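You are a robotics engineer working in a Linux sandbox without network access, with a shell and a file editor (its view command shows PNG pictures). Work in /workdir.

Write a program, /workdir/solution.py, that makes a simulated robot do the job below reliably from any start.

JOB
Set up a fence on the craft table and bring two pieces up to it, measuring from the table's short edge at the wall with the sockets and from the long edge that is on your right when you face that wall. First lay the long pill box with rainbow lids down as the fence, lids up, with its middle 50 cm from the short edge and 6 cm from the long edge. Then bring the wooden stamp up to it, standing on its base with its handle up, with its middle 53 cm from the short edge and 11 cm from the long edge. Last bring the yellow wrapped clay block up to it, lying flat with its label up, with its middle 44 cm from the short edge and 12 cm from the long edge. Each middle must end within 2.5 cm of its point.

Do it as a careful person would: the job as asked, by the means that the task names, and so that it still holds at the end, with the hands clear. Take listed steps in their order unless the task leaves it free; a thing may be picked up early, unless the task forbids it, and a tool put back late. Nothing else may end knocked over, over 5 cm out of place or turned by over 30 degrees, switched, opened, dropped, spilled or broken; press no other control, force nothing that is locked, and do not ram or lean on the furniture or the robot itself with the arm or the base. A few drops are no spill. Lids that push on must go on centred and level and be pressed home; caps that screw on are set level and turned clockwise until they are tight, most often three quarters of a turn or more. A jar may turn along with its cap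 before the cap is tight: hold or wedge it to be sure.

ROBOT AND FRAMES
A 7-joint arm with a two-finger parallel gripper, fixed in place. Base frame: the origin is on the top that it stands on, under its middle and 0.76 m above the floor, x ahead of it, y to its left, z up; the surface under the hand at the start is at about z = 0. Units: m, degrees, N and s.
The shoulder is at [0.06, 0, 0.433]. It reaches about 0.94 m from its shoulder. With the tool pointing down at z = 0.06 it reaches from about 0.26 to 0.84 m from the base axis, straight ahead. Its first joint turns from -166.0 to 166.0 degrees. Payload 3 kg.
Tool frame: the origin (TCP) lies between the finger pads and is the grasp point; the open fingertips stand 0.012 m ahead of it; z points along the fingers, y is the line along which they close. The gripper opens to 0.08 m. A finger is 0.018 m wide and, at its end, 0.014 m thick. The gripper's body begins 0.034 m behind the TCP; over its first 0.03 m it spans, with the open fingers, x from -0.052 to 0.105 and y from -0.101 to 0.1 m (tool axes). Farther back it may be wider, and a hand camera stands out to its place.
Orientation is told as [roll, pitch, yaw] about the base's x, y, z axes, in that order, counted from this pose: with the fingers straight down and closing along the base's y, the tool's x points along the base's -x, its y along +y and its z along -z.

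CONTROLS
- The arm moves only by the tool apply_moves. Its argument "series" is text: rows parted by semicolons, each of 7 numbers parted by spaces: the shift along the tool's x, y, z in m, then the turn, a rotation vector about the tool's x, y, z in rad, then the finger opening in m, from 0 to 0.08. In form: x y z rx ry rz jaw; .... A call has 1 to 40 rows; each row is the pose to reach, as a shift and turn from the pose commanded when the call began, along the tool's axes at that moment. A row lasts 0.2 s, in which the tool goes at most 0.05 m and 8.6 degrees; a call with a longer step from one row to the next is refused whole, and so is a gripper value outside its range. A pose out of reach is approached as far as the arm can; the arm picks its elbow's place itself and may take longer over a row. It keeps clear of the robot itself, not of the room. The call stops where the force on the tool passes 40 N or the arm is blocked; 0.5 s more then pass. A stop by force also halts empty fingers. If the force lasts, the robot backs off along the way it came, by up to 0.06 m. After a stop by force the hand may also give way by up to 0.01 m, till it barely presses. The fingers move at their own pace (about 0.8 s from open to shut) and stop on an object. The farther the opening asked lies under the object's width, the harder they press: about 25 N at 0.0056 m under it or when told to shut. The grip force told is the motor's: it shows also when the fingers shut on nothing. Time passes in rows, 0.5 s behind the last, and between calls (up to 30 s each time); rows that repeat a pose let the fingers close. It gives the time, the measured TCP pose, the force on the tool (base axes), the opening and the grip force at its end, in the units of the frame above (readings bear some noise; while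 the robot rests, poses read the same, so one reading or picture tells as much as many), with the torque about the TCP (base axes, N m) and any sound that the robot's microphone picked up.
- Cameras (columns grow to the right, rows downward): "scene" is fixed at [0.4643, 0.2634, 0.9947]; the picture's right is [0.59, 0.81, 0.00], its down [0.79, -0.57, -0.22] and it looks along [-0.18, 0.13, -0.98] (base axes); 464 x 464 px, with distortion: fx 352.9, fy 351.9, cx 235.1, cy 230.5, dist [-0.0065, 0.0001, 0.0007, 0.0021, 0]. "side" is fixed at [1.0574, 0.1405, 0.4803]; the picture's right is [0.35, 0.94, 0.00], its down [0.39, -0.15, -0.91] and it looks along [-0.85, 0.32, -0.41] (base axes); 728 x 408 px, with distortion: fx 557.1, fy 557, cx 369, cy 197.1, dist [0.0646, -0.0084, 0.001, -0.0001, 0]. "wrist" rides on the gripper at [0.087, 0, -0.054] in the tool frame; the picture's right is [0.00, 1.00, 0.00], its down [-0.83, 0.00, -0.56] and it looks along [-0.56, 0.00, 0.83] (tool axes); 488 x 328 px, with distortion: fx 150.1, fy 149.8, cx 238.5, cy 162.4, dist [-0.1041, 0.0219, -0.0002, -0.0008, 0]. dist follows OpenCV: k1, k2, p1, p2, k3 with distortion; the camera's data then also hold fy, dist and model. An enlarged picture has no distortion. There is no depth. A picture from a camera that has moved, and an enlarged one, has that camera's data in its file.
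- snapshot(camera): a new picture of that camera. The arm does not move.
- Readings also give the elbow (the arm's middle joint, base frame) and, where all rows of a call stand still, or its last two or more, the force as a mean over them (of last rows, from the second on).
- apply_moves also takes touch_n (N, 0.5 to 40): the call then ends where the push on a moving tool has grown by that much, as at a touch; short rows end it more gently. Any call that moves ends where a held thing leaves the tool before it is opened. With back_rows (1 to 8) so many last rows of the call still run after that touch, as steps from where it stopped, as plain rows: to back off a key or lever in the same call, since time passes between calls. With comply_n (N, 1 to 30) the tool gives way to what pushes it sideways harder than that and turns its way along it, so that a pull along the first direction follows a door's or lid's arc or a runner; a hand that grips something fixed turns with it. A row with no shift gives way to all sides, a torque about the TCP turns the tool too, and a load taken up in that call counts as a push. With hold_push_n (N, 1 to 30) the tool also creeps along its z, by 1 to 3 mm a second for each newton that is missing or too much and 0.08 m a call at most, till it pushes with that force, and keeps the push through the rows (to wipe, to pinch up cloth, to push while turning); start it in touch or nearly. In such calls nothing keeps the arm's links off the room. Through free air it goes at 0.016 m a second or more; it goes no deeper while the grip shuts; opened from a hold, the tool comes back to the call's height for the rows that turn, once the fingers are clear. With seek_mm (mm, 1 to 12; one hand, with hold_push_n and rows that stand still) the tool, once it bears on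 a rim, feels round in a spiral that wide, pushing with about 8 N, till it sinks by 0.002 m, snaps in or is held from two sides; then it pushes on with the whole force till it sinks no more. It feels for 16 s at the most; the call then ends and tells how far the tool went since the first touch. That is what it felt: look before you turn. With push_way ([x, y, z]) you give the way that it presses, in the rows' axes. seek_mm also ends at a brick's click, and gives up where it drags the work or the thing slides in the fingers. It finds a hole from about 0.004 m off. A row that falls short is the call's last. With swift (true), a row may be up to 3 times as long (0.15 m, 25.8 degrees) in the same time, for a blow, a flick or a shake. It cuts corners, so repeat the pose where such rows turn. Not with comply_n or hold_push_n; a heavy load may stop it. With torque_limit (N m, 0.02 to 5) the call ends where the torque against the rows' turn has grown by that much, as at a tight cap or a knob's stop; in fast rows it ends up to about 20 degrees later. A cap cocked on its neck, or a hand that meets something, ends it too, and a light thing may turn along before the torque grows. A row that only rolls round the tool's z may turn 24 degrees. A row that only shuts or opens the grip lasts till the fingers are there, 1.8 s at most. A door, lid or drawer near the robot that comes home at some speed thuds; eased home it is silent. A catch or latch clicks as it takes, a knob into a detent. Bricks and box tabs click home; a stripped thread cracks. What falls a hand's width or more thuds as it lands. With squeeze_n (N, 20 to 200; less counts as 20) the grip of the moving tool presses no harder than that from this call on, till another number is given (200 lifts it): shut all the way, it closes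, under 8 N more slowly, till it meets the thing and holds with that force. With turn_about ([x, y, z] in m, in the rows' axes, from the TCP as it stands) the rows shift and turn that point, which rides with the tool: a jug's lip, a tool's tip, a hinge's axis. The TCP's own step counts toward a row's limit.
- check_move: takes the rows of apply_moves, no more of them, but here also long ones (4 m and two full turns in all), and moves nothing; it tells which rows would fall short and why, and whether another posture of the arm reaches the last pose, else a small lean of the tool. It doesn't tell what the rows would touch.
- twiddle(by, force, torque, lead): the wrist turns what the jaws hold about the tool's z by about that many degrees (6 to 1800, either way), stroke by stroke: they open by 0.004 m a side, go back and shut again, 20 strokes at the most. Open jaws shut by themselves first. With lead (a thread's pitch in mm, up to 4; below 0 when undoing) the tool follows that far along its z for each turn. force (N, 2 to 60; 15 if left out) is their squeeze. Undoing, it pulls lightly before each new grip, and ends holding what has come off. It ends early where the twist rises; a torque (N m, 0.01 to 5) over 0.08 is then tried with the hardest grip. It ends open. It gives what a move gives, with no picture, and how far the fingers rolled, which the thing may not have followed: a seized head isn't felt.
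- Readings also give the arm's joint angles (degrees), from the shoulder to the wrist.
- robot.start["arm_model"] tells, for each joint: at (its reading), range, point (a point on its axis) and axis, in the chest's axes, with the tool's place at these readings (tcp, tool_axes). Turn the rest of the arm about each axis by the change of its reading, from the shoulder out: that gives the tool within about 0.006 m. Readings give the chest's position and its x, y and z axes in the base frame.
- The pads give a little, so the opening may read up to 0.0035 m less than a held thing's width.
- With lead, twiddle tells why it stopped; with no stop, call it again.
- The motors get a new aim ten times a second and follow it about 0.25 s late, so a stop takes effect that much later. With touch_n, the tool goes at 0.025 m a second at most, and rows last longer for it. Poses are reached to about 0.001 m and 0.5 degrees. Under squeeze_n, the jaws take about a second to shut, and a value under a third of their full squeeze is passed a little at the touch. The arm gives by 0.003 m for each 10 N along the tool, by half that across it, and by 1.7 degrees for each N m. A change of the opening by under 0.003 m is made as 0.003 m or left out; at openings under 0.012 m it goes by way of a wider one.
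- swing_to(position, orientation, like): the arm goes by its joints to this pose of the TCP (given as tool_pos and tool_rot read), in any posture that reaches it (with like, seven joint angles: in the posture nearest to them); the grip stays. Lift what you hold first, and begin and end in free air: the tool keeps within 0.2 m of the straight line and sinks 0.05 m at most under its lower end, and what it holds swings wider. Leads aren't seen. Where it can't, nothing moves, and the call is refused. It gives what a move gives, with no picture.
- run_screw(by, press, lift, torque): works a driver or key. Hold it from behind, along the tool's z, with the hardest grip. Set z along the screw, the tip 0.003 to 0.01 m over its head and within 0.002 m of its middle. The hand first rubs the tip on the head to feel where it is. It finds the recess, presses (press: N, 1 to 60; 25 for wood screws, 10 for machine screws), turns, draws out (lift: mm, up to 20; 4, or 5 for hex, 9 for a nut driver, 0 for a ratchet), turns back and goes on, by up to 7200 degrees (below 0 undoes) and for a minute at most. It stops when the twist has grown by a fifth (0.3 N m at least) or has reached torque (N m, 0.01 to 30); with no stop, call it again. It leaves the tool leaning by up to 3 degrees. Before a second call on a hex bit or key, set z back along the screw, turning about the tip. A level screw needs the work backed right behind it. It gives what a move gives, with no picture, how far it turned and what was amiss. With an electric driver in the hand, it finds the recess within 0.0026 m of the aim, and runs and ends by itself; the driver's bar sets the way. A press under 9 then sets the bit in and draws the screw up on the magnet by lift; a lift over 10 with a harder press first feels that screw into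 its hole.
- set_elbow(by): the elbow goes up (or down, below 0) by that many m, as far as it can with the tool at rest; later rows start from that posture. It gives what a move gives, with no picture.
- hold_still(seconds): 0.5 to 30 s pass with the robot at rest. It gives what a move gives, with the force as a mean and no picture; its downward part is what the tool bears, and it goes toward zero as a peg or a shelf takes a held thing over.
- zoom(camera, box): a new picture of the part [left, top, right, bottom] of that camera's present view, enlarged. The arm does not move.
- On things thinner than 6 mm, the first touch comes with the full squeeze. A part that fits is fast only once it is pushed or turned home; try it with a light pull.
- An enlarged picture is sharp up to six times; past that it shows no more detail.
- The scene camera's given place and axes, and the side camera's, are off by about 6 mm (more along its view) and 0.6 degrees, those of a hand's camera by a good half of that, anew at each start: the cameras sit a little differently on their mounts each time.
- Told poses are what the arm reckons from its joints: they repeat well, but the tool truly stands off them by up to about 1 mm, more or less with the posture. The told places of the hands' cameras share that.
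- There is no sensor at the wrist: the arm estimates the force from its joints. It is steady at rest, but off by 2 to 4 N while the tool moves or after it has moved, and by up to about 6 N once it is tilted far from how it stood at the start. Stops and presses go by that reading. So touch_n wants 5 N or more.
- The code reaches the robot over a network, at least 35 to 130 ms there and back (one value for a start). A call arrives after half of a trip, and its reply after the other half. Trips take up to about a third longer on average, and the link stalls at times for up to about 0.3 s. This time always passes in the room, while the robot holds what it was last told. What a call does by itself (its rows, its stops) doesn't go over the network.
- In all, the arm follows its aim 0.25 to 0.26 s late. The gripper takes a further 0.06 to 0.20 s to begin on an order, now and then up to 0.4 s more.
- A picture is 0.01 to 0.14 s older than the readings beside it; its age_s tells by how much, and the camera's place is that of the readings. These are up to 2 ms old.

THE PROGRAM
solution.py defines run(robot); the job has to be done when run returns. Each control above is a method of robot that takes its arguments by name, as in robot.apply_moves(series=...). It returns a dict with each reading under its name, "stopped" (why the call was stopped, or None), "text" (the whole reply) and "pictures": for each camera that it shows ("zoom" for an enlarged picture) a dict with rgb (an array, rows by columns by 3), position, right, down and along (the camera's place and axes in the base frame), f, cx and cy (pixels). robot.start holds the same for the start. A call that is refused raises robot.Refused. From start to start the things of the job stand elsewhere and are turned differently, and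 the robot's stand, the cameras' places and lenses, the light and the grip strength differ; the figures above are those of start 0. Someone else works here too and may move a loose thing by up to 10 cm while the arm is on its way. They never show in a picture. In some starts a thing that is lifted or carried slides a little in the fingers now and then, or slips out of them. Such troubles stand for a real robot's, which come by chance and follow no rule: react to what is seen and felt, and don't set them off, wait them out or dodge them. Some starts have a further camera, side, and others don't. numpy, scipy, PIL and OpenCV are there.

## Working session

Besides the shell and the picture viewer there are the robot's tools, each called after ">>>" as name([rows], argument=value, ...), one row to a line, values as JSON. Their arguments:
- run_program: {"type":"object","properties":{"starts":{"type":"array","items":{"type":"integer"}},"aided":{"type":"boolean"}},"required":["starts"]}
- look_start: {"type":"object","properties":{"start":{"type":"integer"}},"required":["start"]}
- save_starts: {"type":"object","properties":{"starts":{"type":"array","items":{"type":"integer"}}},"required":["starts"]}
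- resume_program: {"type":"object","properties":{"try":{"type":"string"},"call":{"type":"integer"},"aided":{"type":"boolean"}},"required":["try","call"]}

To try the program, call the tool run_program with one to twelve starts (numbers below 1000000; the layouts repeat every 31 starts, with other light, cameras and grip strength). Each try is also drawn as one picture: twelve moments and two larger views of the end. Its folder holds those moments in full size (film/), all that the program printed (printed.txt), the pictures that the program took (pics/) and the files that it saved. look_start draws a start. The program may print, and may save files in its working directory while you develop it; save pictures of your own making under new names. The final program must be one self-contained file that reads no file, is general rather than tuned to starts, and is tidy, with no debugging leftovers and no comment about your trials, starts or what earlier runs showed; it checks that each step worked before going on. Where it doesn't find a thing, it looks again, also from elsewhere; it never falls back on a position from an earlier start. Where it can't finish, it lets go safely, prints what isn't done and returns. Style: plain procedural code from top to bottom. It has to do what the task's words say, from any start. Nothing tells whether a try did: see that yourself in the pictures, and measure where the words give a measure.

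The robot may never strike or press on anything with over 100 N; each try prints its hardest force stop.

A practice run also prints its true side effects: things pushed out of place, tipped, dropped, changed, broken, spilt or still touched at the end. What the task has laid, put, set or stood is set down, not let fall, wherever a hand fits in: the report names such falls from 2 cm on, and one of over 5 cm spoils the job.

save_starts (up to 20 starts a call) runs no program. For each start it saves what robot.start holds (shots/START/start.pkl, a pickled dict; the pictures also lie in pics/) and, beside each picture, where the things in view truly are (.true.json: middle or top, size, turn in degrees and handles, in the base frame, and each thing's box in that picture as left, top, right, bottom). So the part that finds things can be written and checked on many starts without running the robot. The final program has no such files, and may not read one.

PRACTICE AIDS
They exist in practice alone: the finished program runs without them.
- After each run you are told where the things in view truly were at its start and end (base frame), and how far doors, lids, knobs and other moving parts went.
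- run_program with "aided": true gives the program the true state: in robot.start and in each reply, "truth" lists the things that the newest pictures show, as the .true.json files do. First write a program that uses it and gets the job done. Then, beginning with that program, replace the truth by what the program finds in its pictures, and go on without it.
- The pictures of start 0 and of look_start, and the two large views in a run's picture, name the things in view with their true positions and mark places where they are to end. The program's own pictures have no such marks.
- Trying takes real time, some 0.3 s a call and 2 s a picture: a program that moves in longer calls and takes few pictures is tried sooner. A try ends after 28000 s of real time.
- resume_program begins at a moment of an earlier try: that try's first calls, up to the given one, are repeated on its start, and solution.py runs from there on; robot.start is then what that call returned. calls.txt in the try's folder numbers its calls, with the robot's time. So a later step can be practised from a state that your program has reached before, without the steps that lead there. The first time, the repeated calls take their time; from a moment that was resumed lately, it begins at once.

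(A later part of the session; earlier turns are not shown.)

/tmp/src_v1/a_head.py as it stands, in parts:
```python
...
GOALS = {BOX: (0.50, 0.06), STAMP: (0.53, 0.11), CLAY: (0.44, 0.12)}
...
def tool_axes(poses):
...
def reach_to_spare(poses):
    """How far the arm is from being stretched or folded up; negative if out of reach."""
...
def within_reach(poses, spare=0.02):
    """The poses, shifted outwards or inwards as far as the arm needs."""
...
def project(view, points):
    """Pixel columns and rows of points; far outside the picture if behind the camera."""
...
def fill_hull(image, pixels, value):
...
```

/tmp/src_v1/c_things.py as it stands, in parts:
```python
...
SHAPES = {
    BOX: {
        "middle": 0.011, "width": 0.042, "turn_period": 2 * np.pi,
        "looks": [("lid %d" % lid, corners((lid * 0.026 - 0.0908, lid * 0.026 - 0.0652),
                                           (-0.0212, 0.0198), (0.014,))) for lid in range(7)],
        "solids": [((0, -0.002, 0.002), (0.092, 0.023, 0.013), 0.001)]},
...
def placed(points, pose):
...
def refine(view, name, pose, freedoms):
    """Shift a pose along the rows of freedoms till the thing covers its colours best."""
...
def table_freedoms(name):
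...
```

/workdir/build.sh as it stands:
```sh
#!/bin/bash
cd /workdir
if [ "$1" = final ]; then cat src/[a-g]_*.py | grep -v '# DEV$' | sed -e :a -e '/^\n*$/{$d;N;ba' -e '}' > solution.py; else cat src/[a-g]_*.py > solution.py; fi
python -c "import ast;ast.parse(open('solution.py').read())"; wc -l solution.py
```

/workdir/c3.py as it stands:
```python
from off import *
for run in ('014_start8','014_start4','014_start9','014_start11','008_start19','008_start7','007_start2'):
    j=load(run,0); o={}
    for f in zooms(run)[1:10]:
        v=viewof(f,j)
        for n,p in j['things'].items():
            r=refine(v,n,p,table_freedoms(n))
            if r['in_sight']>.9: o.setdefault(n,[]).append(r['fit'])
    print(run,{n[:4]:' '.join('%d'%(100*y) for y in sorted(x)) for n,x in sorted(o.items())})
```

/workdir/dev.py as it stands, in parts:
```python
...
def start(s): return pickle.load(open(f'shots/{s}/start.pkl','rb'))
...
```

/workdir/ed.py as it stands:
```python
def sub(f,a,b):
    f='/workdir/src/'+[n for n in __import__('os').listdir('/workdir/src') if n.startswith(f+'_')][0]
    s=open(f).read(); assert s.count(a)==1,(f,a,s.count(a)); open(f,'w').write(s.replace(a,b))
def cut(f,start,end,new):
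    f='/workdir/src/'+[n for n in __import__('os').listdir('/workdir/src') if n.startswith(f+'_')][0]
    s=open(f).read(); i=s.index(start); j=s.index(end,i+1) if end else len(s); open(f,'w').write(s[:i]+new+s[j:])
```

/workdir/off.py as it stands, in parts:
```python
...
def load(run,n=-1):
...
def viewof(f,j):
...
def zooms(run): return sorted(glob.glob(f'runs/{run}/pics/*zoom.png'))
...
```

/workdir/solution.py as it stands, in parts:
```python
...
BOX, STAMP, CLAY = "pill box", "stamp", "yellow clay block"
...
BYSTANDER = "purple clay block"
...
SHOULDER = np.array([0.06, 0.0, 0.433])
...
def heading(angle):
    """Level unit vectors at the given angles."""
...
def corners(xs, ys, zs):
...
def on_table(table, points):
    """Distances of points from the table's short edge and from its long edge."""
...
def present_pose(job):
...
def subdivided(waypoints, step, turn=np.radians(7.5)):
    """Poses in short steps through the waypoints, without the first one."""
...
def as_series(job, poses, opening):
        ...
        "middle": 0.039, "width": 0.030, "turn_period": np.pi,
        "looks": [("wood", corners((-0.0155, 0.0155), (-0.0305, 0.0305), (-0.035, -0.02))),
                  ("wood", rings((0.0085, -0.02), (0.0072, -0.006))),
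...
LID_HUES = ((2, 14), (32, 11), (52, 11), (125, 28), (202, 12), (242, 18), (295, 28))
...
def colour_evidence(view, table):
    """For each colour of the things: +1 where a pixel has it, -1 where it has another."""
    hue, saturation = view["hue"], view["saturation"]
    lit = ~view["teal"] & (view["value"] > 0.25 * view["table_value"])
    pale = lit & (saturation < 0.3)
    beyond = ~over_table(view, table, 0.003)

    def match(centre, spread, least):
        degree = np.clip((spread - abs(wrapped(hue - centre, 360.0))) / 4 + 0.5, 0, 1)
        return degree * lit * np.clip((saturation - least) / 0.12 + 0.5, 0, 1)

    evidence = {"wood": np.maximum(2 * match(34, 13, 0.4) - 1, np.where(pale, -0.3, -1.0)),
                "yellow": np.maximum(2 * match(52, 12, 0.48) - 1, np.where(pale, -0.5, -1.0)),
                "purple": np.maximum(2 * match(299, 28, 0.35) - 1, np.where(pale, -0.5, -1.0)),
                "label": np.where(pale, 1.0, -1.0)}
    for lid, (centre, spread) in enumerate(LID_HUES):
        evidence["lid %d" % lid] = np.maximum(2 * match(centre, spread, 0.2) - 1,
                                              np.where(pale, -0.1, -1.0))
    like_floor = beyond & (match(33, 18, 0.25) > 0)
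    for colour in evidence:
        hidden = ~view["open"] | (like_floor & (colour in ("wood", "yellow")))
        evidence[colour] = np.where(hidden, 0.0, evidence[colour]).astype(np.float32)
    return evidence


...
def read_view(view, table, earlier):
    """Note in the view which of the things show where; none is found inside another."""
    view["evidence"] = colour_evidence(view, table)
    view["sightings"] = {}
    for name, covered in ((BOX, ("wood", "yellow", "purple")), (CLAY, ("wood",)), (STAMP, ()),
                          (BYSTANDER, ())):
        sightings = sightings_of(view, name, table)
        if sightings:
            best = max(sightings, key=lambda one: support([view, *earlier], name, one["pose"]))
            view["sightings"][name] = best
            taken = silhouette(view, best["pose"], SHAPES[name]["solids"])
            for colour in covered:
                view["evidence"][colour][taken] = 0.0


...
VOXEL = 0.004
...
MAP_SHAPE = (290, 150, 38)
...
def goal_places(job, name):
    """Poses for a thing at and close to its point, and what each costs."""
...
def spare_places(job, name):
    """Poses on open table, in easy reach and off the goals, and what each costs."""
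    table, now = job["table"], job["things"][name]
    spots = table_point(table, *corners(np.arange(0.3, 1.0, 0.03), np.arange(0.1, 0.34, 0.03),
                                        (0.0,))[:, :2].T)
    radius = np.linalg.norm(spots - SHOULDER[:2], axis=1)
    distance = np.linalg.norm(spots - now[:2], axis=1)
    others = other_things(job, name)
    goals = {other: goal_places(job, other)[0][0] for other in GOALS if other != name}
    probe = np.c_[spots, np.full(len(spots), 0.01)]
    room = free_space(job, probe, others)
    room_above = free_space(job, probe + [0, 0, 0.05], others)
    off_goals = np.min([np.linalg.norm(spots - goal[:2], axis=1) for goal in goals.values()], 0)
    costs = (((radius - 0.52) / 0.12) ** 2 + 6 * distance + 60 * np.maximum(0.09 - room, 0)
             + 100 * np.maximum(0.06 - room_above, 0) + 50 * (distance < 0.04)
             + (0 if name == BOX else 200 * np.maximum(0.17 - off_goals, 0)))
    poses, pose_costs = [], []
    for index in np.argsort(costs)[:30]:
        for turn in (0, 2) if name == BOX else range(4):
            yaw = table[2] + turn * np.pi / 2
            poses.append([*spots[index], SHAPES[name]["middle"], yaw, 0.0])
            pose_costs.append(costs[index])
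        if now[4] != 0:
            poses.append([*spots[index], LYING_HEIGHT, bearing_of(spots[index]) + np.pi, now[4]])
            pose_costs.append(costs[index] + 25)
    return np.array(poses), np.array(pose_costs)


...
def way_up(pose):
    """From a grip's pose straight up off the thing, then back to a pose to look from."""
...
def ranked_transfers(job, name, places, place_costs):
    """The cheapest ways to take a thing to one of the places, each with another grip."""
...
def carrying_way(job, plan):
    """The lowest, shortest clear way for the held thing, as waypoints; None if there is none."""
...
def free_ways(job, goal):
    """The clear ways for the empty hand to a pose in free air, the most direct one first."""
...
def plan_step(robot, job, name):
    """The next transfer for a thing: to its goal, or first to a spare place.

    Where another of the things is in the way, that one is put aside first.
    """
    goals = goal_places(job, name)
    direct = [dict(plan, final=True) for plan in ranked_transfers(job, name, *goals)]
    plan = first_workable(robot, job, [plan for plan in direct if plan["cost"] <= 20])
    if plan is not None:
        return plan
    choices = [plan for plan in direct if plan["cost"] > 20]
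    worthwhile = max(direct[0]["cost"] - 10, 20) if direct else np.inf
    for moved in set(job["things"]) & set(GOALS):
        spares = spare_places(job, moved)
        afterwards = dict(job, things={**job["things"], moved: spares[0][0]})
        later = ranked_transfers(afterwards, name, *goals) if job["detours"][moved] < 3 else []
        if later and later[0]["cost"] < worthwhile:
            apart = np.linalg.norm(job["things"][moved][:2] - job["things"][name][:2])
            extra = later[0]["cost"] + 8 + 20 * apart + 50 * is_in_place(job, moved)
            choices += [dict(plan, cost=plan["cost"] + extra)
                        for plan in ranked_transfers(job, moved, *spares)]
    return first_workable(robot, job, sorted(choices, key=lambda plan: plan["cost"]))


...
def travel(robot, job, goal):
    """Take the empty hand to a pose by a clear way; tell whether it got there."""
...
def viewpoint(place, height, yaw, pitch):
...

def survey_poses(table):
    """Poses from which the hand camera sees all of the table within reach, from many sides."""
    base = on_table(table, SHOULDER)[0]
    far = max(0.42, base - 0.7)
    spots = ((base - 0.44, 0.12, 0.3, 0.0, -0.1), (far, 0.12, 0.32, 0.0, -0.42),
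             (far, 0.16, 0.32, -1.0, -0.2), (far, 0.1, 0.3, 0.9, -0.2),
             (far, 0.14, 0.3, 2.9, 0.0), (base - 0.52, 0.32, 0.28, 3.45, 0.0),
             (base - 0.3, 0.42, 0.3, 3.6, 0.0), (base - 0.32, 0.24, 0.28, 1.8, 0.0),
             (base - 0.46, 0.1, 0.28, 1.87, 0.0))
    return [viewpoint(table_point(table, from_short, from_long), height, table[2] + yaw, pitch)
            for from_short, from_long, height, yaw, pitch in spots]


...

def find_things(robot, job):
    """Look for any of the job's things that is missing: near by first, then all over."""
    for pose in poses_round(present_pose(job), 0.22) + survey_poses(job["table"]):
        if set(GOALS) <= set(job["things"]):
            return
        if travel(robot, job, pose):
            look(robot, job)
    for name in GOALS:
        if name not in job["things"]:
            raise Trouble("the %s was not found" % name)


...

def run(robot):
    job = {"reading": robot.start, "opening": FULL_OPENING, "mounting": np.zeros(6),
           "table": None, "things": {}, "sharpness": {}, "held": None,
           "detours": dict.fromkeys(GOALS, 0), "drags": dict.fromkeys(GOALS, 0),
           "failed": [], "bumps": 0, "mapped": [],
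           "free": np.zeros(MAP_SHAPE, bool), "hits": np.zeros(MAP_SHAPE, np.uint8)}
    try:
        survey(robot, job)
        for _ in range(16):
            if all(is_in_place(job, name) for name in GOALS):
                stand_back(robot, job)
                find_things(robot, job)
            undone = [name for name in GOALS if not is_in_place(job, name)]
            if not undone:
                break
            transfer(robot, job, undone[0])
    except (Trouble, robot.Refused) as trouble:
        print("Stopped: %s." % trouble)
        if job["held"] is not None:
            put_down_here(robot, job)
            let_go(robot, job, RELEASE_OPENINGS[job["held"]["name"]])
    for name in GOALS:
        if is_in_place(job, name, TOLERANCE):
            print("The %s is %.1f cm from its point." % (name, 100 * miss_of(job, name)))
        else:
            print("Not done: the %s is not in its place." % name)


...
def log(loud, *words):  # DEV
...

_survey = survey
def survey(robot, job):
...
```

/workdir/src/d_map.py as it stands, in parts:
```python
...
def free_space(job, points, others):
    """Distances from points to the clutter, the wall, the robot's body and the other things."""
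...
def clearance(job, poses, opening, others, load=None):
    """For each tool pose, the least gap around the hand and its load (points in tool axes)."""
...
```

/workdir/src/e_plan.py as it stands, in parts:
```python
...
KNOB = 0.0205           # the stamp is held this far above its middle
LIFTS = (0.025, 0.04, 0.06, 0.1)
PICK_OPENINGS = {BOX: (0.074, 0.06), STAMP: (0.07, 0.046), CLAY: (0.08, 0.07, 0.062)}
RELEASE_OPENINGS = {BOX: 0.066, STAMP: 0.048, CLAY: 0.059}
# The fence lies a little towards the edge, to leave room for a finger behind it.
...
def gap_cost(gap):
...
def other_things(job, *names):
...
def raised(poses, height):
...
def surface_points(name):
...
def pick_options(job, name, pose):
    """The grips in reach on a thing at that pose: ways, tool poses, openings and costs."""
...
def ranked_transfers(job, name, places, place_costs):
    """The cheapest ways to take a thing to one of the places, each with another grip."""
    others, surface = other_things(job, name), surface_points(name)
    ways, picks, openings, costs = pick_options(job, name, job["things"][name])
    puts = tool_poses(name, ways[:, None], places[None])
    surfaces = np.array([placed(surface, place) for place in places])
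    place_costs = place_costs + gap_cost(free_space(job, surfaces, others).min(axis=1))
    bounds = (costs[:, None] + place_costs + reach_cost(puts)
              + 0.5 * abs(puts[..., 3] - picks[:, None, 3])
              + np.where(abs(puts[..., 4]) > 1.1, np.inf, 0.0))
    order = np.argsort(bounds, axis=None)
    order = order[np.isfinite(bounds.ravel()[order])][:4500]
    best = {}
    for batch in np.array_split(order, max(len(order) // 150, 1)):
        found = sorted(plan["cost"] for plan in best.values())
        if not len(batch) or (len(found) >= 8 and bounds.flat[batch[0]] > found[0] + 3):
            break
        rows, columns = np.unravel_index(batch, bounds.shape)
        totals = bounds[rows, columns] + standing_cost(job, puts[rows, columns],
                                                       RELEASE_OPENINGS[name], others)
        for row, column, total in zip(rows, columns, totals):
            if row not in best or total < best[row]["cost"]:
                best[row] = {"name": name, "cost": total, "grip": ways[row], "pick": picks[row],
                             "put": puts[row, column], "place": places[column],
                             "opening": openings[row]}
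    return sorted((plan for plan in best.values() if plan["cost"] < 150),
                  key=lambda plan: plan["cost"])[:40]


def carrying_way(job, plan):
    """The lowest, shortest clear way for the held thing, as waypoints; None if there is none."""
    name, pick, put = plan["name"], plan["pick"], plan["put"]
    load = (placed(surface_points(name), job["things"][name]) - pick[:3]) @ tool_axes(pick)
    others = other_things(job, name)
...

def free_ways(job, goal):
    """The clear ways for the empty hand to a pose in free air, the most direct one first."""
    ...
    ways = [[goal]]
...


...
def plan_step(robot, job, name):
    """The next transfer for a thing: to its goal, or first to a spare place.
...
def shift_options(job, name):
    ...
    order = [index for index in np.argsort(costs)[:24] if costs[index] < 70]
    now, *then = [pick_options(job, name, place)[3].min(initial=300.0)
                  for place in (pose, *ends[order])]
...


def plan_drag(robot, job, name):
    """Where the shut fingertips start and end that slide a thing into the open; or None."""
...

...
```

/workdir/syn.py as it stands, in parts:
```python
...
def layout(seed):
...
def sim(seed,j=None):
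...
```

```bash
cd /workdir && ls runs/018_start41/job* | tr '\n' ' '; tail -3 runs/018_start41/calls.txt; python - <<'E'
import pickle,base64,zlib
src=open('/workdir/solution.py').read(); src=src[:src.index('_survey = survey')]
J=[pickle.load(open(f'/workdir/runs/018_start41/job{n:02d}.pkl','rb')) for n in (6,12)]
src+='''
JOBS=%r
def run(robot):
    import pickle,base64,zlib
    for job in pickle.loads(zlib.decompress(base64.b64decode(JOBS))):
        F=np.unpackbits(job.pop('filled'))[:np.prod(MAP_SHAPE)].reshape(MAP_SHAPE)>0
        job.update(clutter=(ndimage.distance_transform_edt(~F)*VOXEL-VOXEL/2).astype('f4'),failed=[],opening=.066,reading=robot.start)
        print(np.round(on_table(job["table"],job["things"][STAMP]),2))
        for places in (goal_places(job,STAMP),spare_places(job,STAMP)):
          for plan in ranked_transfers(job,STAMP,*places)[:4]:
            down=way_up(plan["pick"])[::-1]; ways=free_ways(job,down[0]); route=carrying_way(job,plan)
            print(round(plan["cost"]),np.degrees([plan["pick"][3],plan["pick"][4],plan["put"][3],plan["put"][4]]).round(),len(ways),route is not None)
            if ways and route is not None:
              for w in ([*ways[0],*down[1:],plan["pick"]],[*ways[0],*down[1:],plan["pick"],*route,plan["put"]]):
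                poses=subdivided([present_pose(job),*w],0.1,0.7)
                t=robot.check_move(series=as_series(job,poses[:40],0.07))["text"]
                if "would fall short: row" in t: print("   ",len(w),len(poses),t[t.index("would fall short: row")+17:][:230]); break
'''%base64.b64encode(zlib.compress(pickle.dumps(J)))
open('/workdir/solution.py','w').write(src)
E
```

```text
runs/018_start41/job01.pkl runs/018_start41/job02.pkl runs/018_start41/job03.pkl runs/018_start41/job04.pkl runs/018_start41/job05.pkl runs/018_start41/job06.pkl runs/018_start41/job07.pkl runs/018_start41/job08.pkl runs/018_start41/job09.pkl runs/018_start41/job10.pkl runs/018_start41/job11.pkl runs/018_start41/job12.pkl runs/018_start41/job13.pkl 327 388.3 s check_move
328 388.3 s check_move
329 388.4 s check_move
```

>>> resume_program(try="018_start41", call=30)

```text
start 41: the program ran to its end; ended at 31 s after 18 calls; force stops 0; side effects: none; picture: runs/019_start41/film.png
truly, at the start (base frame, m): pill box middle [0.261, 0.018, 0.011], turned 0.0 degrees; craft table top [0.2, 0.24, 0.0], turned 0.0 degrees; rubber stamp middle [0.698, 0.036, 0.039], turned 90.0 degrees; wrapped clay block middle [0.526, 0.074, 0.008], turned -106.0 degrees; glass eye middle [0.47, 0.217, 0.006], turned 0.0 degrees; glass eye middle [0.461, 0.237, 0.006], turned 80.0 degrees; glass eye middle [0.517, 0.212, 0.006], turned 40.0 degrees; glass eye middle [0.515, 0.243, 0.006], turned 120.0 degrees; finished eye tray middle [0.49, 0.255, 0.005], turned 0.0 degrees; glass eye middle [0.472, 0.272, 0.006], turned 160.0 degrees; glass eye middle [0.502, 0.267, 0.006], turned -160.0 degrees; glass eye middle [0.478, 0.294, 0.006], turned -120.0 degrees; glass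 eye middle [0.507, 0.3, 0.006], turned -80.0 degrees; sunday lid middle [0.339, 0.017, 0.024], turned to -0.0 degrees (shut 0.0, open 125.0); wrapped clay block middle [0.258, 0.18, 0.008], turned 0.0 degrees; clay offcut middle [0.445, 0.365, 0.002], turned 20.0 degrees
truly, at the end (base frame, m): pill box middle [0.261, 0.018, 0.011], turned 0.0 degrees; craft table top [0.2, 0.24, 0.0], turned 0.0 degrees; rubber stamp middle [0.698, 0.036, 0.039], turned 90.0 degrees; wrapped clay block middle [0.526, 0.074, 0.008], turned -106.0 degrees; sunday lid middle [0.339, 0.017, 0.024], turned to -0.0 degrees (shut 0.0, open 125.0); saturday lid middle [0.313, 0.017, 0.024], turned to -0.0 degrees (shut 0.0, open 125.0); friday lid middle [0.287, 0.017, 0.024], turned to -0.0 degrees (shut 0.0, open 125.0); glass eye middle [0.517, 0.212, 0.006], turned 40.0 degrees; thursday lid middle [0.261, 0.017, 0.024], turned to -0.0 degrees (shut 0.0, open 125.0); glass eye middle [0.47, 0.217, 0.006], turned 0.0 degrees; glass eye middle [0.515, 0.243, 0.006], turned 120.0 degrees; wednesday lid middle [0.235, 0.017, 0.024], turned to -0.0 degrees (shut 0.0, open 125.0); glass eye middle [0.461, 0.237, 0.006], turned 80.0 degrees; finished eye tray middle [0.49, 0.255, 0.005], turned 0.0 degrees; glass eye middle [0.502, 0.267, 0.006], turned -160.0 degrees; tuesday lid middle [0.209, 0.017, 0.024], turned to -0.0 degrees (shut 0.0, open 125.0)
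truly, parts that move: sunday lid turns from 0 (shut) to 125 (open) degrees: -0 at the start, -0 to -0 on the way, -0 at the end; dial turns from 0 (shut) to 355 (open) degrees: 0 at the start, 0 to 0 on the way, 0 at the end; saturday lid turns from 0 (shut) to 125 (open) degrees: -0 at the start, -0 to -0 on the way, -0 at the end; friday lid turns from 0 (shut) to 125 (open) degrees: -0 at the start, -0 to -0 on the way, -0 at the end; thursday lid turns from 0 (shut) to 125 (open) degrees: -0 at the start, -0 to -0 on the way, -0 at the end; wednesday lid turns from 0 (shut) to 125 (open) degrees: -0 at the start, -0 to -0 on the way, -0 at the end; tuesday lid turns from 0 (shut) to 125 (open) degrees: -0 at the start, -0 to -0 on the way, -0 at the end; mixer switch turns from -12 (shut) to 12 (open) degrees: -12 at the start, -12 to -12 on the way, -12 at the end
[0.33 0.16]
4 [183.  45.  90. -45.] 10 True
5 [183.  45. 180. -45.] 10 True
28 [ 3.  0. 12.  0.] 10 True
28 [183.   0. 192.   0.] 10 True
28 [183.  15. 192.  15.] 10 True
[0.6  0.19]
25 [189.  45.  90. -45.] 8 True
    4 6  row 3, 4, 5, 6 (row 3: joint 5 at its end (1 is at the shoulder); short by 0.033 m and 14.0 degrees; no clear posture reaches the last pose from here; it does with the tool turned by [10.0, 2.0, 11.0] degrees about the base axes)
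25 [189.  45. 180. -45.] 8 True
    4 6  row 3, 4, 5, 6 (row 3: joint 5 at its end (1 is at the shoulder); short by 0.033 m and 14.0 degrees; no clear posture reaches the last pose from here; it does with the tool turned by [10.0, 2.0, 11.0] degrees about the base axes)
27 [189.   0. 192.   0.] 10 True
27 [ 9.  0. 12.  0.] 10 True
27 [189.  15. 192.  15.] 10 True
```

```bash
cd /workdir && python - <<'E'
import pickle,glob,numpy as np
for r in ('018_start41','018_start43','015_start16','015_start14','014_start11','008_start10','008_start18','016_start47'):
    print(r,*[np.array(pickle.load(open(f,'rb'))['reading']['joint angles']).round().astype(int).tolist() for f in sorted(glob.glob(f'runs/{r}/job*.pkl'))[:8]],sep='\n  ')
print([j['range'] for j in pickle.load(open('shots/0/start.pkl','rb'))['arm_model']['joints']] if 'joints' in pickle.load(open('shots/0/start.pkl','rb'))['arm_model'] else pickle.load(open('shots/0/start.pkl','rb'))['arm_model'])
E
```

```text
018_start41
  [-74, -30, 85, 161, 58, 37, 38]
  [-127, -51, 124, 128, 71, 43, -54]
  [-114, -58, 125, 113, 67, 49, -28]
  [-122, -51, 134, 114, 57, 41, -114]
  [-118, -52, 135, 110, 56, 43, -107]
  [-122, -51, 134, 114, 57, 42, -113]
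  [-141, -45, 141, 104, 44, 34, -198]
  [-125, -63, 119, 102, 65, 59, -36]
018_start43
  [-56, -43, 125, 133, 64, 38, -94]
  [-76, -59, 121, 122, 74, 50, -49]
  [-93, -11, 148, 155, 29, 6, -193]
  [-110, -54, 160, 80, 26, 41, -207]
  [-93, -11, 148, 155, 26, 5, -190]
  [-117, -48, 161, 80, 21, 48, -208]
  [-94, -10, 149, 155, 27, 6, -191]
  [-75, -59, 132, 103, 63, 40, -21]
015_start16
  [-26, 0, 17, 143, 0, 36, -116]
  [-30, 31, 15, 127, -20, 32, 1]
  [-24, 44, 40, 108, -42, 43, -84]
  [-31, 35, 43, 118, -36, 40, -75]
  [-32, 18, 20, 144, -17, 20, 3]
  [5, 55, -13, 81, -7, 44, 91]
015_start14
  [-91, -11, 89, 144, 18, 38, -124]
  [-32, 53, 31, 90, -32, 54, -168]
  [1, 32, -3, 115, 3, 33, -4]
014_start11
  [13, -1, 34, 144, 0, 36, -105]
  [18, 39, 23, 115, -25, 40, -166]
  [58, 23, -10, 132, 9, 25, -4]
008_start10
  [-20, 0, 17, 144, 0, 36, -110]
  [-21, 33, 13, 121, -14, 42, 3]
  [-26, 18, 21, 145, -18, 20, 11]
008_start18
  [-62, 0, 52, 144, -1, 36, -116]
  [-43, 50, 34, 101, -37, 50, -169]
  [-48, 36, 40, 122, -39, 36, -161]
  [-15, 51, 33, 88, -41, 40, -148]
  [-29, 55, 35, 97, -5, 37, -93]
016_start47
  [140, -56, -119, 111, -62, 56, -68]
  [113, -49, -128, 122, -58, 49, 24]
  [95, -52, -111, 137, -74, 50, -141]
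{'at': [74.5, 4.63, -0.05, 144.09, 0.0, 31.28, 74.47], 'range': [[-164.0, 164.0], [-99.0, 99.0], [-164.0, 164.0], [6.0, 174.0], [-164.0, 164.0], [-33.0, 179.0], [-209.0, 119.0]], 'point': [[0.06, 0.0, 0.0], [0.06, 0.0, 0.0], [0.0668, 0.0246, 0.315], [0.0889, 0.1038, 0.3083], [0.1612, 0.3638, 0.023], [0.1612, 0.3638, 0.023], [0.1848, 0.4486, -0.084]], 'axis': [[0.0, 0.0, 1.0], [-0.9636, 0.2672, 0.0], [0.0216, 0.0778, 0.9967], [-0.9634, 0.268, -0.0001], [0.1392, 0.5002, -0.8547], [-0.9634, 0.268, -0.0001], [0.0001, 0.0, -1.0]], 'slides': [False, False, False, False, False, False, False], 'tcp': [0.1848, 0.4486, -0.184], 'tool_axes': [[-1.0, 0.0003, -0.0001], [0.0003, 1.0, 0.0], [0.0001, 0.0, -1.0]]}
```

```bash
cd /workdir && grep -n "zoom" runs/018_start34/calls.txt | awk '{printf "%s ", $1}' | cut -c1-400; python - <<'E'
from off import *
run='018_start34'
j=load(run,2); p=j['things'][STAMP]; print(p)
ims=[]
for f in zooms(run):
    v=viewof(f,j)
    if np.linalg.norm(v['position']-p[:3])<.2 and len(ims)<3:
        r=refine(v,STAMP,p,table_freedoms(STAMP))
        if r['fit']<0 or r['fit']>.45: continue
        c=project(v,p[:3]).astype(int); im=v['rgb'][...,::-1].copy(); e=cv2.cvtColor(((v['evidence']['wood']+1)*127).astype('u1'),cv2.COLOR_GRAY2BGR)
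        m=np.zeros(im.shape[:2],'u1')
        for _,P in SHAPES[STAMP]['looks']: fill_hull(m,project(v,placed(P,r['pose'])),1)
        cv2.drawContours(e,cv2.findContours(m,0,1)[0],-1,(0,0,255))
        cr=lambda a: cv2.resize(cv2.getRectSubPix(a,(120,120),tuple(map(float,c))),None,fx=3,fy=3)
        ims.append(np.vstack([cr(im),cr(e)])); print(f,r['fit'])
cv2.imwrite('viz/a.png',np.hstack(ims))
E
```

```text
1:1 4:4 7:7 10:10 13:13 16:16 19:19 22:22 25:25 28:28 31:31 43:43 49:49 56:56 59:59 65:65 67:67 69:69 78:78 83:83 86:86 89:89 92:92 98:98 100:100 104:104 109:109 112:112 115:115 118:118 124:124 126:126 128:128 137:137 143:143 145:145 147:147 156:156 162:162 164:164 166:166 175:175 181:181 183:183 185:185 193:193 199:199 201:201 203:203 212:212 215:215 
[0.46008066 0.50057295 0.016      3.9087902  1.57079633]
runs/018_start34/pics/118_zoom.png 0.3448233586748687
runs/018_start34/pics/121_zoom.png 0.1795950837933256
runs/018_start34/pics/173_zoom.png 0.0
```

View /workdir/viz/a.png

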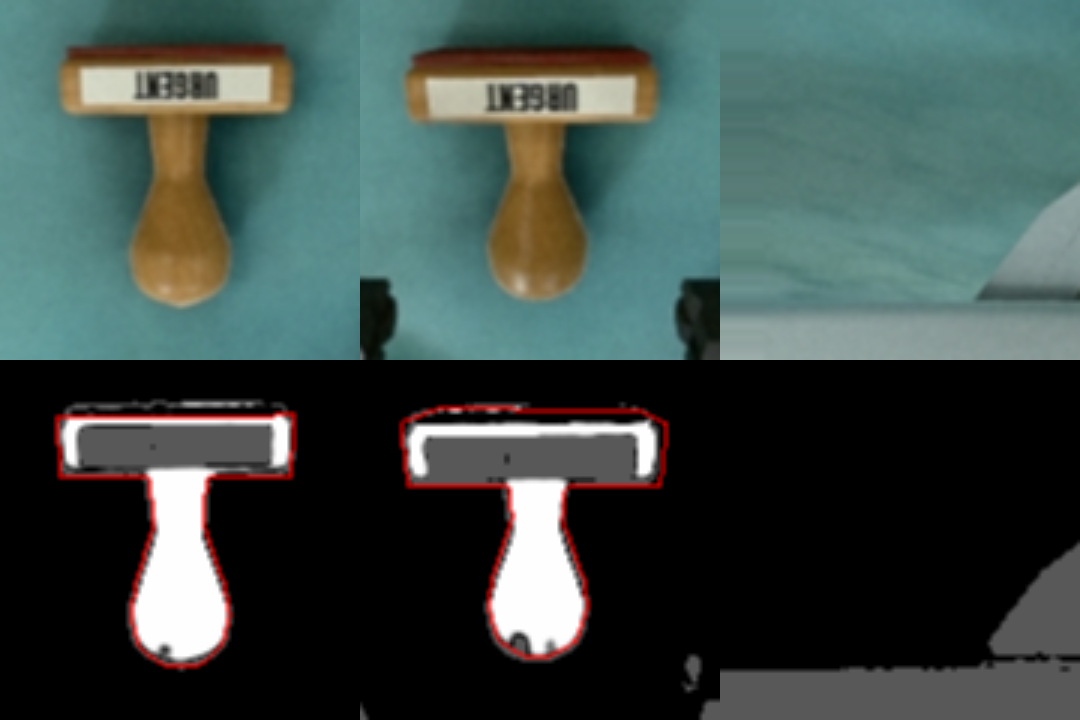

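```bash
cd /workdir && cat > e1.py <<'E'
from ed import *
sub('c','[("wood", corners((-0.0155, 0.0155), (-0.0305, 0.0305), (-0.035, -0.02))),','[("block", corners((-0.0155, 0.0155), (-0.0305, 0.0305), (-0.035, -0.02))),')
sub('c','''    for lid, (centre, spread) in enumerate(LID_HUES):
''','''    evidence["block"] = np.maximum(evidence["wood"], np.where(pale, 0.4, -1.0))    # has a label
    for lid, (centre, spread) in enumerate(LID_HUES):
''')
sub('c','(colour in ("wood", "yellow")))','(colour in ("wood", "block", "yellow")))')
sub('c','''    for name, covered in ((BOX, ("wood", "yellow", "purple")), (CLAY, ("wood",)), (STAMP, ()),
                          (BYSTANDER, ())):''','''    for name, covered in ((BOX, ("wood", "block", "yellow", "purple")), (CLAY, ("wood", "block")),
                          (STAMP, ()), (BYSTANDER, ())):''')
sub('e','''    worthwhile = max(direct[0]["cost"] - 10, 20) if direct else np.inf
''','''    blocked = not direct or carrying_way(job, direct[0]) is None
''')
sub('e','''        if later and later[0]["cost"] < worthwhile:
''','''        if later and (moved == name or blocked or later[0]["cost"] < direct[0]["cost"] - 10):
''')
sub('e','''    costs = (((radius - 0.52) / 0.12) ** 2 + 6 * distance + 60''','''    off_reach = (radius - 0.52) / 0.12 if now[4] == 0 else (radius - 0.64) / 0.05
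    costs = (off_reach ** 2 + 6 * distance + 60''')
sub('f','''def survey_poses(table):''','''def untwist(robot, job):
    """If the upper arm has wound itself round, unwind it where that hardly moves the hand."""
    bearing = job["table"][2] + 0.15
    home = viewpoint(SHOULDER[:2] + 0.46 * heading(bearing), 0.28, bearing + 0.8, 0.0)
    if abs(job["reading"]["joint angles"][2]) > 70 and travel(robot, job, home):
        try:
            job["reading"] = robot.swing_to(
                position=job["reading"]["tool_pos"], orientation=job["reading"]["tool_rot"],
                like=[float(np.degrees(bearing)), 0.0, 0.0, 144.0, 0.0, 36.0, -45.0])
        except robot.Refused:
            print("The arm stays in its present posture.")
        log(True, " untwisted", job["reading"]["joint angles"], job["reading"]["stopped"])  # DEV


def survey_poses(table):''')
sub('g','''        find_things(robot, job)
        plan = plan_step''','''        find_things(robot, job)
        untwist(robot, job)
        plan = plan_step''')
E
python e1.py; sed -i '/global pick_options/,$d' knock.py; ./build.sh; cat knock.py >> solution.py; python c3.py | cut -c1-200
```

```text
1499 solution.py
014_start8 {'pill': '68 76 78 79 80', 'purp': '41 64 67 70', 'stam': '59 61 71 75 79', 'yell': '24 46 54 61 68 72 72'}
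014_start4 {'pill': '65 74 75 75 77 77 79', 'purp': '15 57 66 66 71', 'stam': '57 76 77 84', 'yell': '43 58 62 63 66 74 77'}
014_start9 {'pill': '63 74 76 77', 'purp': '18 62 63 66', 'stam': '59 65 66 70 74 80 83', 'yell': '48 55 57 60 65 67 68'}
014_start11 {'pill': '67 77', 'purp': '29 40 60 62 62', 'stam': '78 87', 'yell': '48 53 63 69 72 83'}
008_start19 {'pill': '19 71 72 77 78', 'purp': '19 62 62 65', 'yell': '50 67 68 69 69 76 78'}
008_start7 {'pill': '65 66 71 74 79', 'purp': '22 52 66', 'stam': '35 41 53 64 68 69', 'yell': '58 61 61 64 65 69 77 80'}
007_start2 {'pill': '68 71 77 78 78', 'purp': '4 38 59 63 69', 'stam': '63 68 76 77 88', 'yell': '56 60 61 68 68 72 74 77'}
```

>>> run_program(starts=[43,41,34])

```text
start 43: the program ran to its end; ended at 171 s after 114 calls; force stops 0; side effects: none; picture: runs/020_start43/film.png
truly, at the start (base frame, m): pill box middle [0.231, 0.434, 0.011], turned 45.0 degrees; craft table top [0.007, 0.346, 0.0], turned 45.0 degrees; rubber stamp middle [0.323, 0.299, 0.039], turned 135.0 degrees; wrapped clay block middle [0.499, 0.623, 0.008], turned 68.0 degrees
truly, at the end (base frame, m): pill box middle [0.474, 0.372, 0.011], turned 46.0 degrees; craft table top [0.007, 0.346, 0.0], turned 45.0 degrees; rubber stamp middle [0.412, 0.389, 0.039], turned -134.0 degrees; wrapped clay block middle [0.467, 0.468, 0.008], turned 45.0 degrees; tuesday lid middle [0.438, 0.334, 0.024], turned to -0.0 degrees (shut 0.0, open 125.0); wednesday lid middle [0.456, 0.353, 0.024], turned to -0.0 degrees (shut 0.0, open 125.0); monday lid middle [0.42, 0.316, 0.024], turned to -0.0 degrees (shut 0.0, open 125.0); thursday lid middle [0.474, 0.371, 0.024], turned to -0.0 degrees (shut 0.0, open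 125.0); friday lid middle [0.493, 0.39, 0.024], turned to -0.0 degrees (shut 0.0, open 125.0); saturday lid middle [0.511, 0.408, 0.024], turned to -0.0 degrees (shut 0.0, open 125.0); sunday lid middle [0.529, 0.427, 0.024], turned to -0.0 degrees (shut 0.0, open 125.0); glass eye middle [0.251, 0.551, 0.006], turned 85.0 degrees; glass eye middle [0.214, 0.521, 0.006], turned 45.0 degrees; glass eye middle [0.194, 0.529, 0.006], turned 125.0 degrees; glass eye middle [0.228, 0.571, 0.006], turned 165.0 degrees; finished eye tray middle [0.202, 0.562, 0.005], turned 45.0 degrees
truly, parts that move: thursday lid turns from 0 (shut) to 125 (open) degrees: -0 at the start, -0 to -0 on the way, -0 at the end; friday lid turns from 0 (shut) to 125 (open) degrees: -0 at the start, -0 to -0 on the way, -0 at the end; wednesday lid turns from 0 (shut) to 125 (open) degrees: -0 at the start, -0 to -0 on the way, -0 at the end; saturday lid turns from 0 (shut) to 125 (open) degrees: -0 at the start, -0 to -0 on the way, -0 at the end; tuesday lid turns from 0 (shut) to 125 (open) degrees: -0 at the start, -0 to -0 on the way, -0 at the end; sunday lid turns from 0 (shut) to 125 (open) degrees: -0 at the start, -0 to -0 on the way, -0 at the end; monday lid turns from 0 (shut) to 125 (open) degrees: -0 at the start, -0 to -0 on the way, -0 at the end; mixer switch turns from -12 (shut) to 12 (open) degrees: -12 at the start, -12 to -12 on the way, -12 at the end
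knocked 0
The stamp is no longer where it was.
[0.30741705 0.28932723 0.016      0.87219755 1.57079633]
 untwisted [33.8, -0.3, 19.9, 144.5, 0.3, 35.8, -46.3] None
The pill box is 0.7 cm from its point.
The stamp is 0.9 cm from its point.
The yellow clay block is 0.9 cm from its point.

start 41: the program ran to its end; ended at 155 s after 111 calls; force stops 0; side effects: none; picture: runs/020_start41/film.png
truly, at the start (base frame, m): pill box middle [0.261, 0.018, 0.011], turned 0.0 degrees; craft table top [0.2, 0.24, 0.0], turned 0.0 degrees; rubber stamp middle [0.698, 0.036, 0.039], turned 90.0 degrees; wrapped clay block middle [0.526, 0.074, 0.008], turned -106.0 degrees; glass eye middle [0.47, 0.217, 0.006], turned 0.0 degrees; glass eye middle [0.461, 0.237, 0.006], turned 80.0 degrees; glass eye middle [0.517, 0.212, 0.006], turned 40.0 degrees; glass eye middle [0.515, 0.243, 0.006], turned 120.0 degrees; finished eye tray middle [0.49, 0.255, 0.005], turned 0.0 degrees; glass eye middle [0.472, 0.272, 0.006], turned 160.0 degrees; glass eye middle [0.502, 0.267, 0.006], turned -160.0 degrees; glass eye middle [0.478, 0.294, 0.006], turned -120.0 degrees; glass eye middle [0.507, 0.3, 0.006], turned -80.0 degrees; sunday lid middle [0.339, 0.017, 0.024], turned to -0.0 degrees (shut 0.0, open 125.0); wrapped clay block middle [0.258, 0.18, 0.008], turned 0.0 degrees; clay offcut middle [0.445, 0.365, 0.002], turned 20.0 degrees
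truly, at the end (base frame, m): pill box middle [0.547, -0.075, 0.011], turned 0.0 degrees; craft table top [0.2, 0.24, 0.0], turned 0.0 degrees; rubber stamp middle [0.516, -0.017, 0.039], turned -1.0 degrees; wrapped clay block middle [0.608, -0.007, 0.008], turned -106.0 degrees; tuesday lid middle [0.495, -0.076, 0.024], turned to -0.0 degrees (shut 0.0, open 125.0); wednesday lid middle [0.521, -0.076, 0.024], turned to -0.0 degrees (shut 0.0, open 125.0); monday lid middle [0.469, -0.076, 0.024], turned to -0.0 degrees (shut 0.0, open 125.0); thursday lid middle [0.547, -0.076, 0.024], turned to -0.0 degrees (shut 0.0, open 125.0); friday lid middle [0.573, -0.076, 0.024], turned to -0.0 degrees (shut 0.0, open 125.0); saturday lid middle [0.599, -0.076, 0.024], turned to -0.0 degrees (shut 0.0, open 125.0); sunday lid middle [0.625, -0.076, 0.024], turned to -0.0 degrees (shut 0.0, open 125.0); glass eye middle [0.517, 0.212, 0.006], turned 40.0 degrees; glass eye middle [0.47, 0.217, 0.006], turned 0.0 degrees; glass eye middle [0.461, 0.237, 0.006], turned 80.0 degrees; glass eye middle [0.515, 0.243, 0.006], turned 120.0 degrees; finished eye tray middle [0.49, 0.255, 0.005], turned 0.0 degrees
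truly, parts that move: sunday lid turns from 0 (shut) to 125 (open) degrees: -0 at the start, -0 to -0 on the way, -0 at the end; dial turns from 0 (shut) to 355 (open) degrees: 0 at the start, 0 to 0 on the way, 0 at the end; saturday lid turns from 0 (shut) to 125 (open) degrees: -0 at the start, -0 to -0 on the way, -0 at the end; friday lid turns from 0 (shut) to 125 (open) degrees: -0 at the start, -0 to 0.1 on the way, -0 at the end; thursday lid turns from 0 (shut) to 125 (open) degrees: -0 at the start, -0 to -0 on the way, -0 at the end; wednesday lid turns from 0 (shut) to 125 (open) degrees: -0 at the start, -0 to -0 on the way, -0 at the end; tuesday lid turns from 0 (shut) to 125 (open) degrees: -0 at the start, -0 to -0 on the way, -0 at the end; mixer switch turns from -12 (shut) to 12 (open) degrees: -12 at the start, -12 to -12 on the way, -12 at the end
knocked 0
The stamp is no longer where it was.
[0.71784573 0.03572259 0.016      3.10659265 1.57079633]
The pill box is 1.1 cm from its point.
The stamp is 0.6 cm from its point.
The yellow clay block is 0.3 cm from its point.

start 34: the program ran to its end; ended at 232 s after 166 calls; force stops 0; side effects: none; picture: runs/020_start34/film.png
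truly, at the start (base frame, m): pill box middle [0.284, 0.236, 0.011], turned 45.0 degrees; craft table top [-0.028, 0.311, 0.0], turned 45.0 degrees; rubber stamp middle [0.454, 0.496, 0.039], turned 135.0 degrees; wrapped clay block middle [0.322, 0.457, 0.008], turned 96.0 degrees; sunday lid middle [0.34, 0.291, 0.024], turned to -0.0 degrees (shut 0.0, open 125.0); saturday lid middle [0.322, 0.272, 0.024], turned to -0.0 degrees (shut 0.0, open 125.0); friday lid middle [0.303, 0.254, 0.024], turned to -0.0 degrees (shut 0.0, open 125.0); thursday lid middle [0.285, 0.235, 0.024], turned to -0.0 degrees (shut 0.0, open 125.0); wednesday lid middle [0.267, 0.217, 0.024], turned to -0.0 degrees (shut 0.0, open 125.0); tuesday lid middle [0.248, 0.199, 0.024], turned to -0.0 degrees (shut 0.0, open 125.0); monday lid middle [0.23, 0.18, 0.024], turned to -0.0 degrees (shut 0.0, open 125.0); glass eye middle [0.215, 0.516, 0.006], turned 85.0 degrees; glass eye middle [0.179, 0.486, 0.006], turned 45.0 degrees; glass eye middle [0.158, 0.494, 0.006], turned 125.0 degrees; glass eye middle [0.193, 0.536, 0.006], turned 165.0 degrees; finished eye tray middle [0.166, 0.527, 0.005], turned 45.0 degrees
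truly, at the end (base frame, m): pill box middle [0.438, 0.334, 0.011], turned 45.0 degrees; craft table top [-0.028, 0.311, 0.0], turned 45.0 degrees; rubber stamp middle [0.372, 0.353, 0.039], turned 46.0 degrees; wrapped clay block middle [0.432, 0.423, 0.008], turned 121.0 degrees; tuesday lid middle [0.402, 0.297, 0.024], turned to -0.0 degrees (shut 0.0, open 125.0); wednesday lid middle [0.42, 0.315, 0.024], turned to -0.0 degrees (shut 0.0, open 125.0); monday lid middle [0.383, 0.279, 0.024], turned to -0.0 degrees (shut 0.0, open 125.0); thursday lid middle [0.439, 0.334, 0.024], turned to -0.0 degrees (shut 0.0, open 125.0); friday lid middle [0.457, 0.352, 0.024], turned to -0.0 degrees (shut 0.0, open 125.0); saturday lid middle [0.475, 0.37, 0.024], turned to -0.0 degrees (shut 0.0, open 125.0); sunday lid middle [0.494, 0.389, 0.024], turned to -0.0 degrees (shut 0.0, open 125.0); glass eye middle [0.215, 0.516, 0.006], turned 85.0 degrees; glass eye middle [0.179, 0.486, 0.006], turned 45.0 degrees; glass eye middle [0.158, 0.494, 0.006], turned 125.0 degrees; glass eye middle [0.193, 0.536, 0.006], turned 165.0 degrees; finished eye tray middle [0.166, 0.527, 0.005], turned 45.0 degrees
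truly, parts that move: sunday lid turns from 0 (shut) to 125 (open) degrees: -0 at the start, -0 to -0 on the way, -0 at the end; saturday lid turns from 0 (shut) to 125 (open) degrees: -0 at the start, -0 to -0 on the way, -0 at the end; friday lid turns from 0 (shut) to 125 (open) degrees: -0 at the start, -0 to -0 on the way, -0 at the end; thursday lid turns from 0 (shut) to 125 (open) degrees: -0 at the start, -0 to -0 on the way, -0 at the end; wednesday lid turns from 0 (shut) to 125 (open) degrees: -0 at the start, -0 to -0 on the way, -0 at the end; tuesday lid turns from 0 (shut) to 125 (open) degrees: -0 at the start, -0 to -0 on the way, -0 at the end; monday lid turns from 0 (shut) to 125 (open) degrees: -0 at the start, -0 to -0 on the way, -0 at the end; mixer switch turns from -12 (shut) to 12 (open) degrees: -12 at the start, -12 to -12 on the way, -12 at the end
knocked 0
The stamp is no longer where it was.
[0.46177329 0.50520941 0.016      3.94519143 1.57079633]
 move short [-0.037 -0.023  0.     0.008  0.002] stopped in row 8: the held thing left the tool; the commande [4.2, 46.6, 27.1, 129.7, -70.9, 20.3, -132.4]
 carried False 0.0 [4.000e-01 3.100e-01 4.000e-02 3.939e+00 2.000e-03]
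The pill box did not stay in the fingers all the way.
 after pill b [0.5715 0.0792] [3. 0.] t 79.4
stamp detour c39 from 0.360 0.159 off0.000 pit90 yaw 1>17 op 0.07 to 0.390 0.280 lift 0.025 2
stamp detour c38 from 0.360 0.159 off0.000 pit-75 yaw 180>-163 op 0.07 to 0.390 0.280 lift 0.025 2
 close stamp z 0.057 fit -1.00 sight 0.61 [-55.8 -18.6   0.   67.8   0. ]
The stamp is not under the fingers.
The stamp is no longer where it was.
 move short [ 0.1    0.17  -0.027  0.987  1.028] stopped in row 7: the held thing left the tool; the commande [20.9, 61.4, 33.1, 95.8, -72.6, 35.7, -92.6]
 carried False 0.0 [0.475 0.518 0.057 3.348 0.243]
The stamp did not stay in the fingers all the way.
 after stamp [0.317  0.1567] [163.  90.] t 168.2
stamp F c19 from 0.317 0.157 off0.000 pit-45 yaw 163>90 op 0.07 to 0.533 0.110 lift 0.025 3
The pill box is 0.3 cm from its point.
The stamp is 0.7 cm from its point.
The yellow clay block is 0.4 cm from its point.
```

```bash
cd /workdir && cat > e1.py <<'E'
from ed import *
cut('e','def carrying_way(','def free_ways(','''def carrying_cost(job, plan, load, route):
    """What a route costs for tight gaps, and for bad places to land if the thing slipped out."""
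    name, others = plan["name"], other_things(job, plan["name"])
    poses = np.vstack([route[0], subdivided(route, 0.015, 0.12)])
    if reach_to_spare(poses).min() < 0.0003:
        return np.inf
    lift = route[0, 2] - plan["pick"][2]
    landed = load @ tool_axes(poses).transpose(0, 2, 1) + raised(poses, -lift)[:, None, :3]
    from_edge = on_table(job["table"], landed.mean(axis=1))[1]
    ends = [raised(plan[end], height) for end in ("pick", "put")
            for height in np.arange(0.04, lift, 0.02)]
    gaps = clearance(job, np.vstack([poses, *ends]), SHAPES[name]["width"], others, load)
    return (gap_cost(gaps.min() - 0.002)
            + 0.4 * np.sum(free_space(job, landed, others).min(axis=1) < 0)
            + 400 * np.maximum(min(0.07, from_edge[0], from_edge[-1]) - from_edge, 0).max()
            + 60 * np.maximum(0.06 - from_edge, 0).mean())


def carrying_way(job, plan):
    """The lowest, shortest clear way for the held thing, as waypoints; None if there is none."""
    name, pick, put = plan["name"], plan["pick"], plan["put"]
    load = (placed(surface_points(name), job["things"][name]) - pick[:3]) @ tool_axes(pick)
    chance = np.random.default_rng(0)
    routes = [np.array([pick, put])]
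    for count in [1] * 60 + [2] * 60:
        vias = pick + np.sort(chance.uniform(0, 1, (count, 1)), axis=0) * (put - pick)
        vias[:, :2] += chance.normal(0, 0.07, (count, 2))
        turning = np.sort(chance.uniform(-0.3, 1.3, count).clip(0, 1))
        vias[:, 3] = pick[3] + turning * (put[3] - pick[3])
        routes.append(np.vstack([pick, within_reach(vias, 0.01), put]))
    options = [(150 * lift + 8 * np.linalg.norm(np.diff(route[:, :2], axis=0), axis=1).sum()
                + 0.3 * len(route), raised(route, lift)) for route in routes for lift in LIFTS]
    best_cost, best_route = 75.0, None
    for cost, route in sorted(options, key=lambda option: option[0]):
        if cost >= best_cost:
            break
        cost += carrying_cost(job, plan, load, route)
        if cost < best_cost:
            best_cost, best_route = cost, route
    return best_route


''')
cut('e','    now, *then = [','def plan_drag(','''    now, *then = [pick_options(job, name, place)[3].min(initial=HOPELESS)
                  for place in (pose, *ends[order])]
    options = [(shifts[index], costs[index] + min(cost, 40.0)) for index, cost in zip(order, then)
               if cost < now - 12 or now == HOPELESS]
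    return sorted(options, key=lambda option: option[1])


''')
sub('e','if plan["cost"] < 150),','if plan["cost"] < HOPELESS),')
sub('e','''LIFTS = (0.025, 0.04, 0.06, 0.1)
''','''LIFTS = (0.025, 0.04, 0.06, 0.1)
HOPELESS = 150.0        # choices are weighed by cost; an easy one costs under 20
''')
E
python e1.py; ./build.sh; cat > p4.py <<'E'
from syn import *
j=layout(3); 
for n in GOALS:
    k=dict(j,things=dict(j['things'])); k['things'][n]=k['things'][n].copy(); k['things'][n][:2]=[1.5,1.0]
    print(n,plan_step(None,k,n),plan_drag(None,k,n))
seen=set()
for run in sorted(glob.glob('runs/*'))[::-1]:
    run=run[5:]; s=int(run.split('start')[1])
    if s>19 or s in seen or not glob.glob(f'runs/{run}/job*.pkl'): continue
    seen.add(s); j=load(run,0); j['detours']=dict.fromkeys(GOALS,0); t=time.time(); r=sim(s,j); print(s,r[1],*r[4],'%.0fs'%(time.time()-t))
E
python p4.py
```

```text
1508 solution.py
pill box None None
stamp None None
yellow clay block None None
17 True pilF1/25 staF4/25 yelF9/25 5s
16 True pilF2/25 staF4/25 yelF7/25 4s
15 True pilF1/25 staF9/25 yelF7/25 4s
14 True pilF3/25 staF3/25 yelF9/25 3s
13 True pilF1/25 staF4/25 yelF7/25 4s
12 True pilF1/25 staF3/25 yelF7/25 4s
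9 True pilF1/25 staF3/25 yelF6/25 4s
8 True pilF1/25 staF3/25 yelF7/25 4s
5 True pilF1/25 staF3/25 yelF7/25 4s
4 True pilF7/25 staF3/25 yelF7/25 5s
3 True pilF1/25 staF3/25 yelF7/25 4s
11 True pilF2/40 staF3/25 yelF16/25 6s
6 True pilF3/25 staF4/25 drag yelF7/25 14s
1 True pilF1/25 staF3/25 drag yelF13/25 7s
7 True pilF8/25 staF3/25 yelF6/25 4s
19 True pilF7/25 staF3/25 yelF7/25 5s
18 True pilF3/25 staF3/25 drag yelF7/25 29s
10 True pilF4/25 staF3/25 yelF7/25 3s
0 True pilF1/25 staF3/25 yelF13/60 6s
2 True pilF2/25 staF3/25 yelF7/25 5s
```

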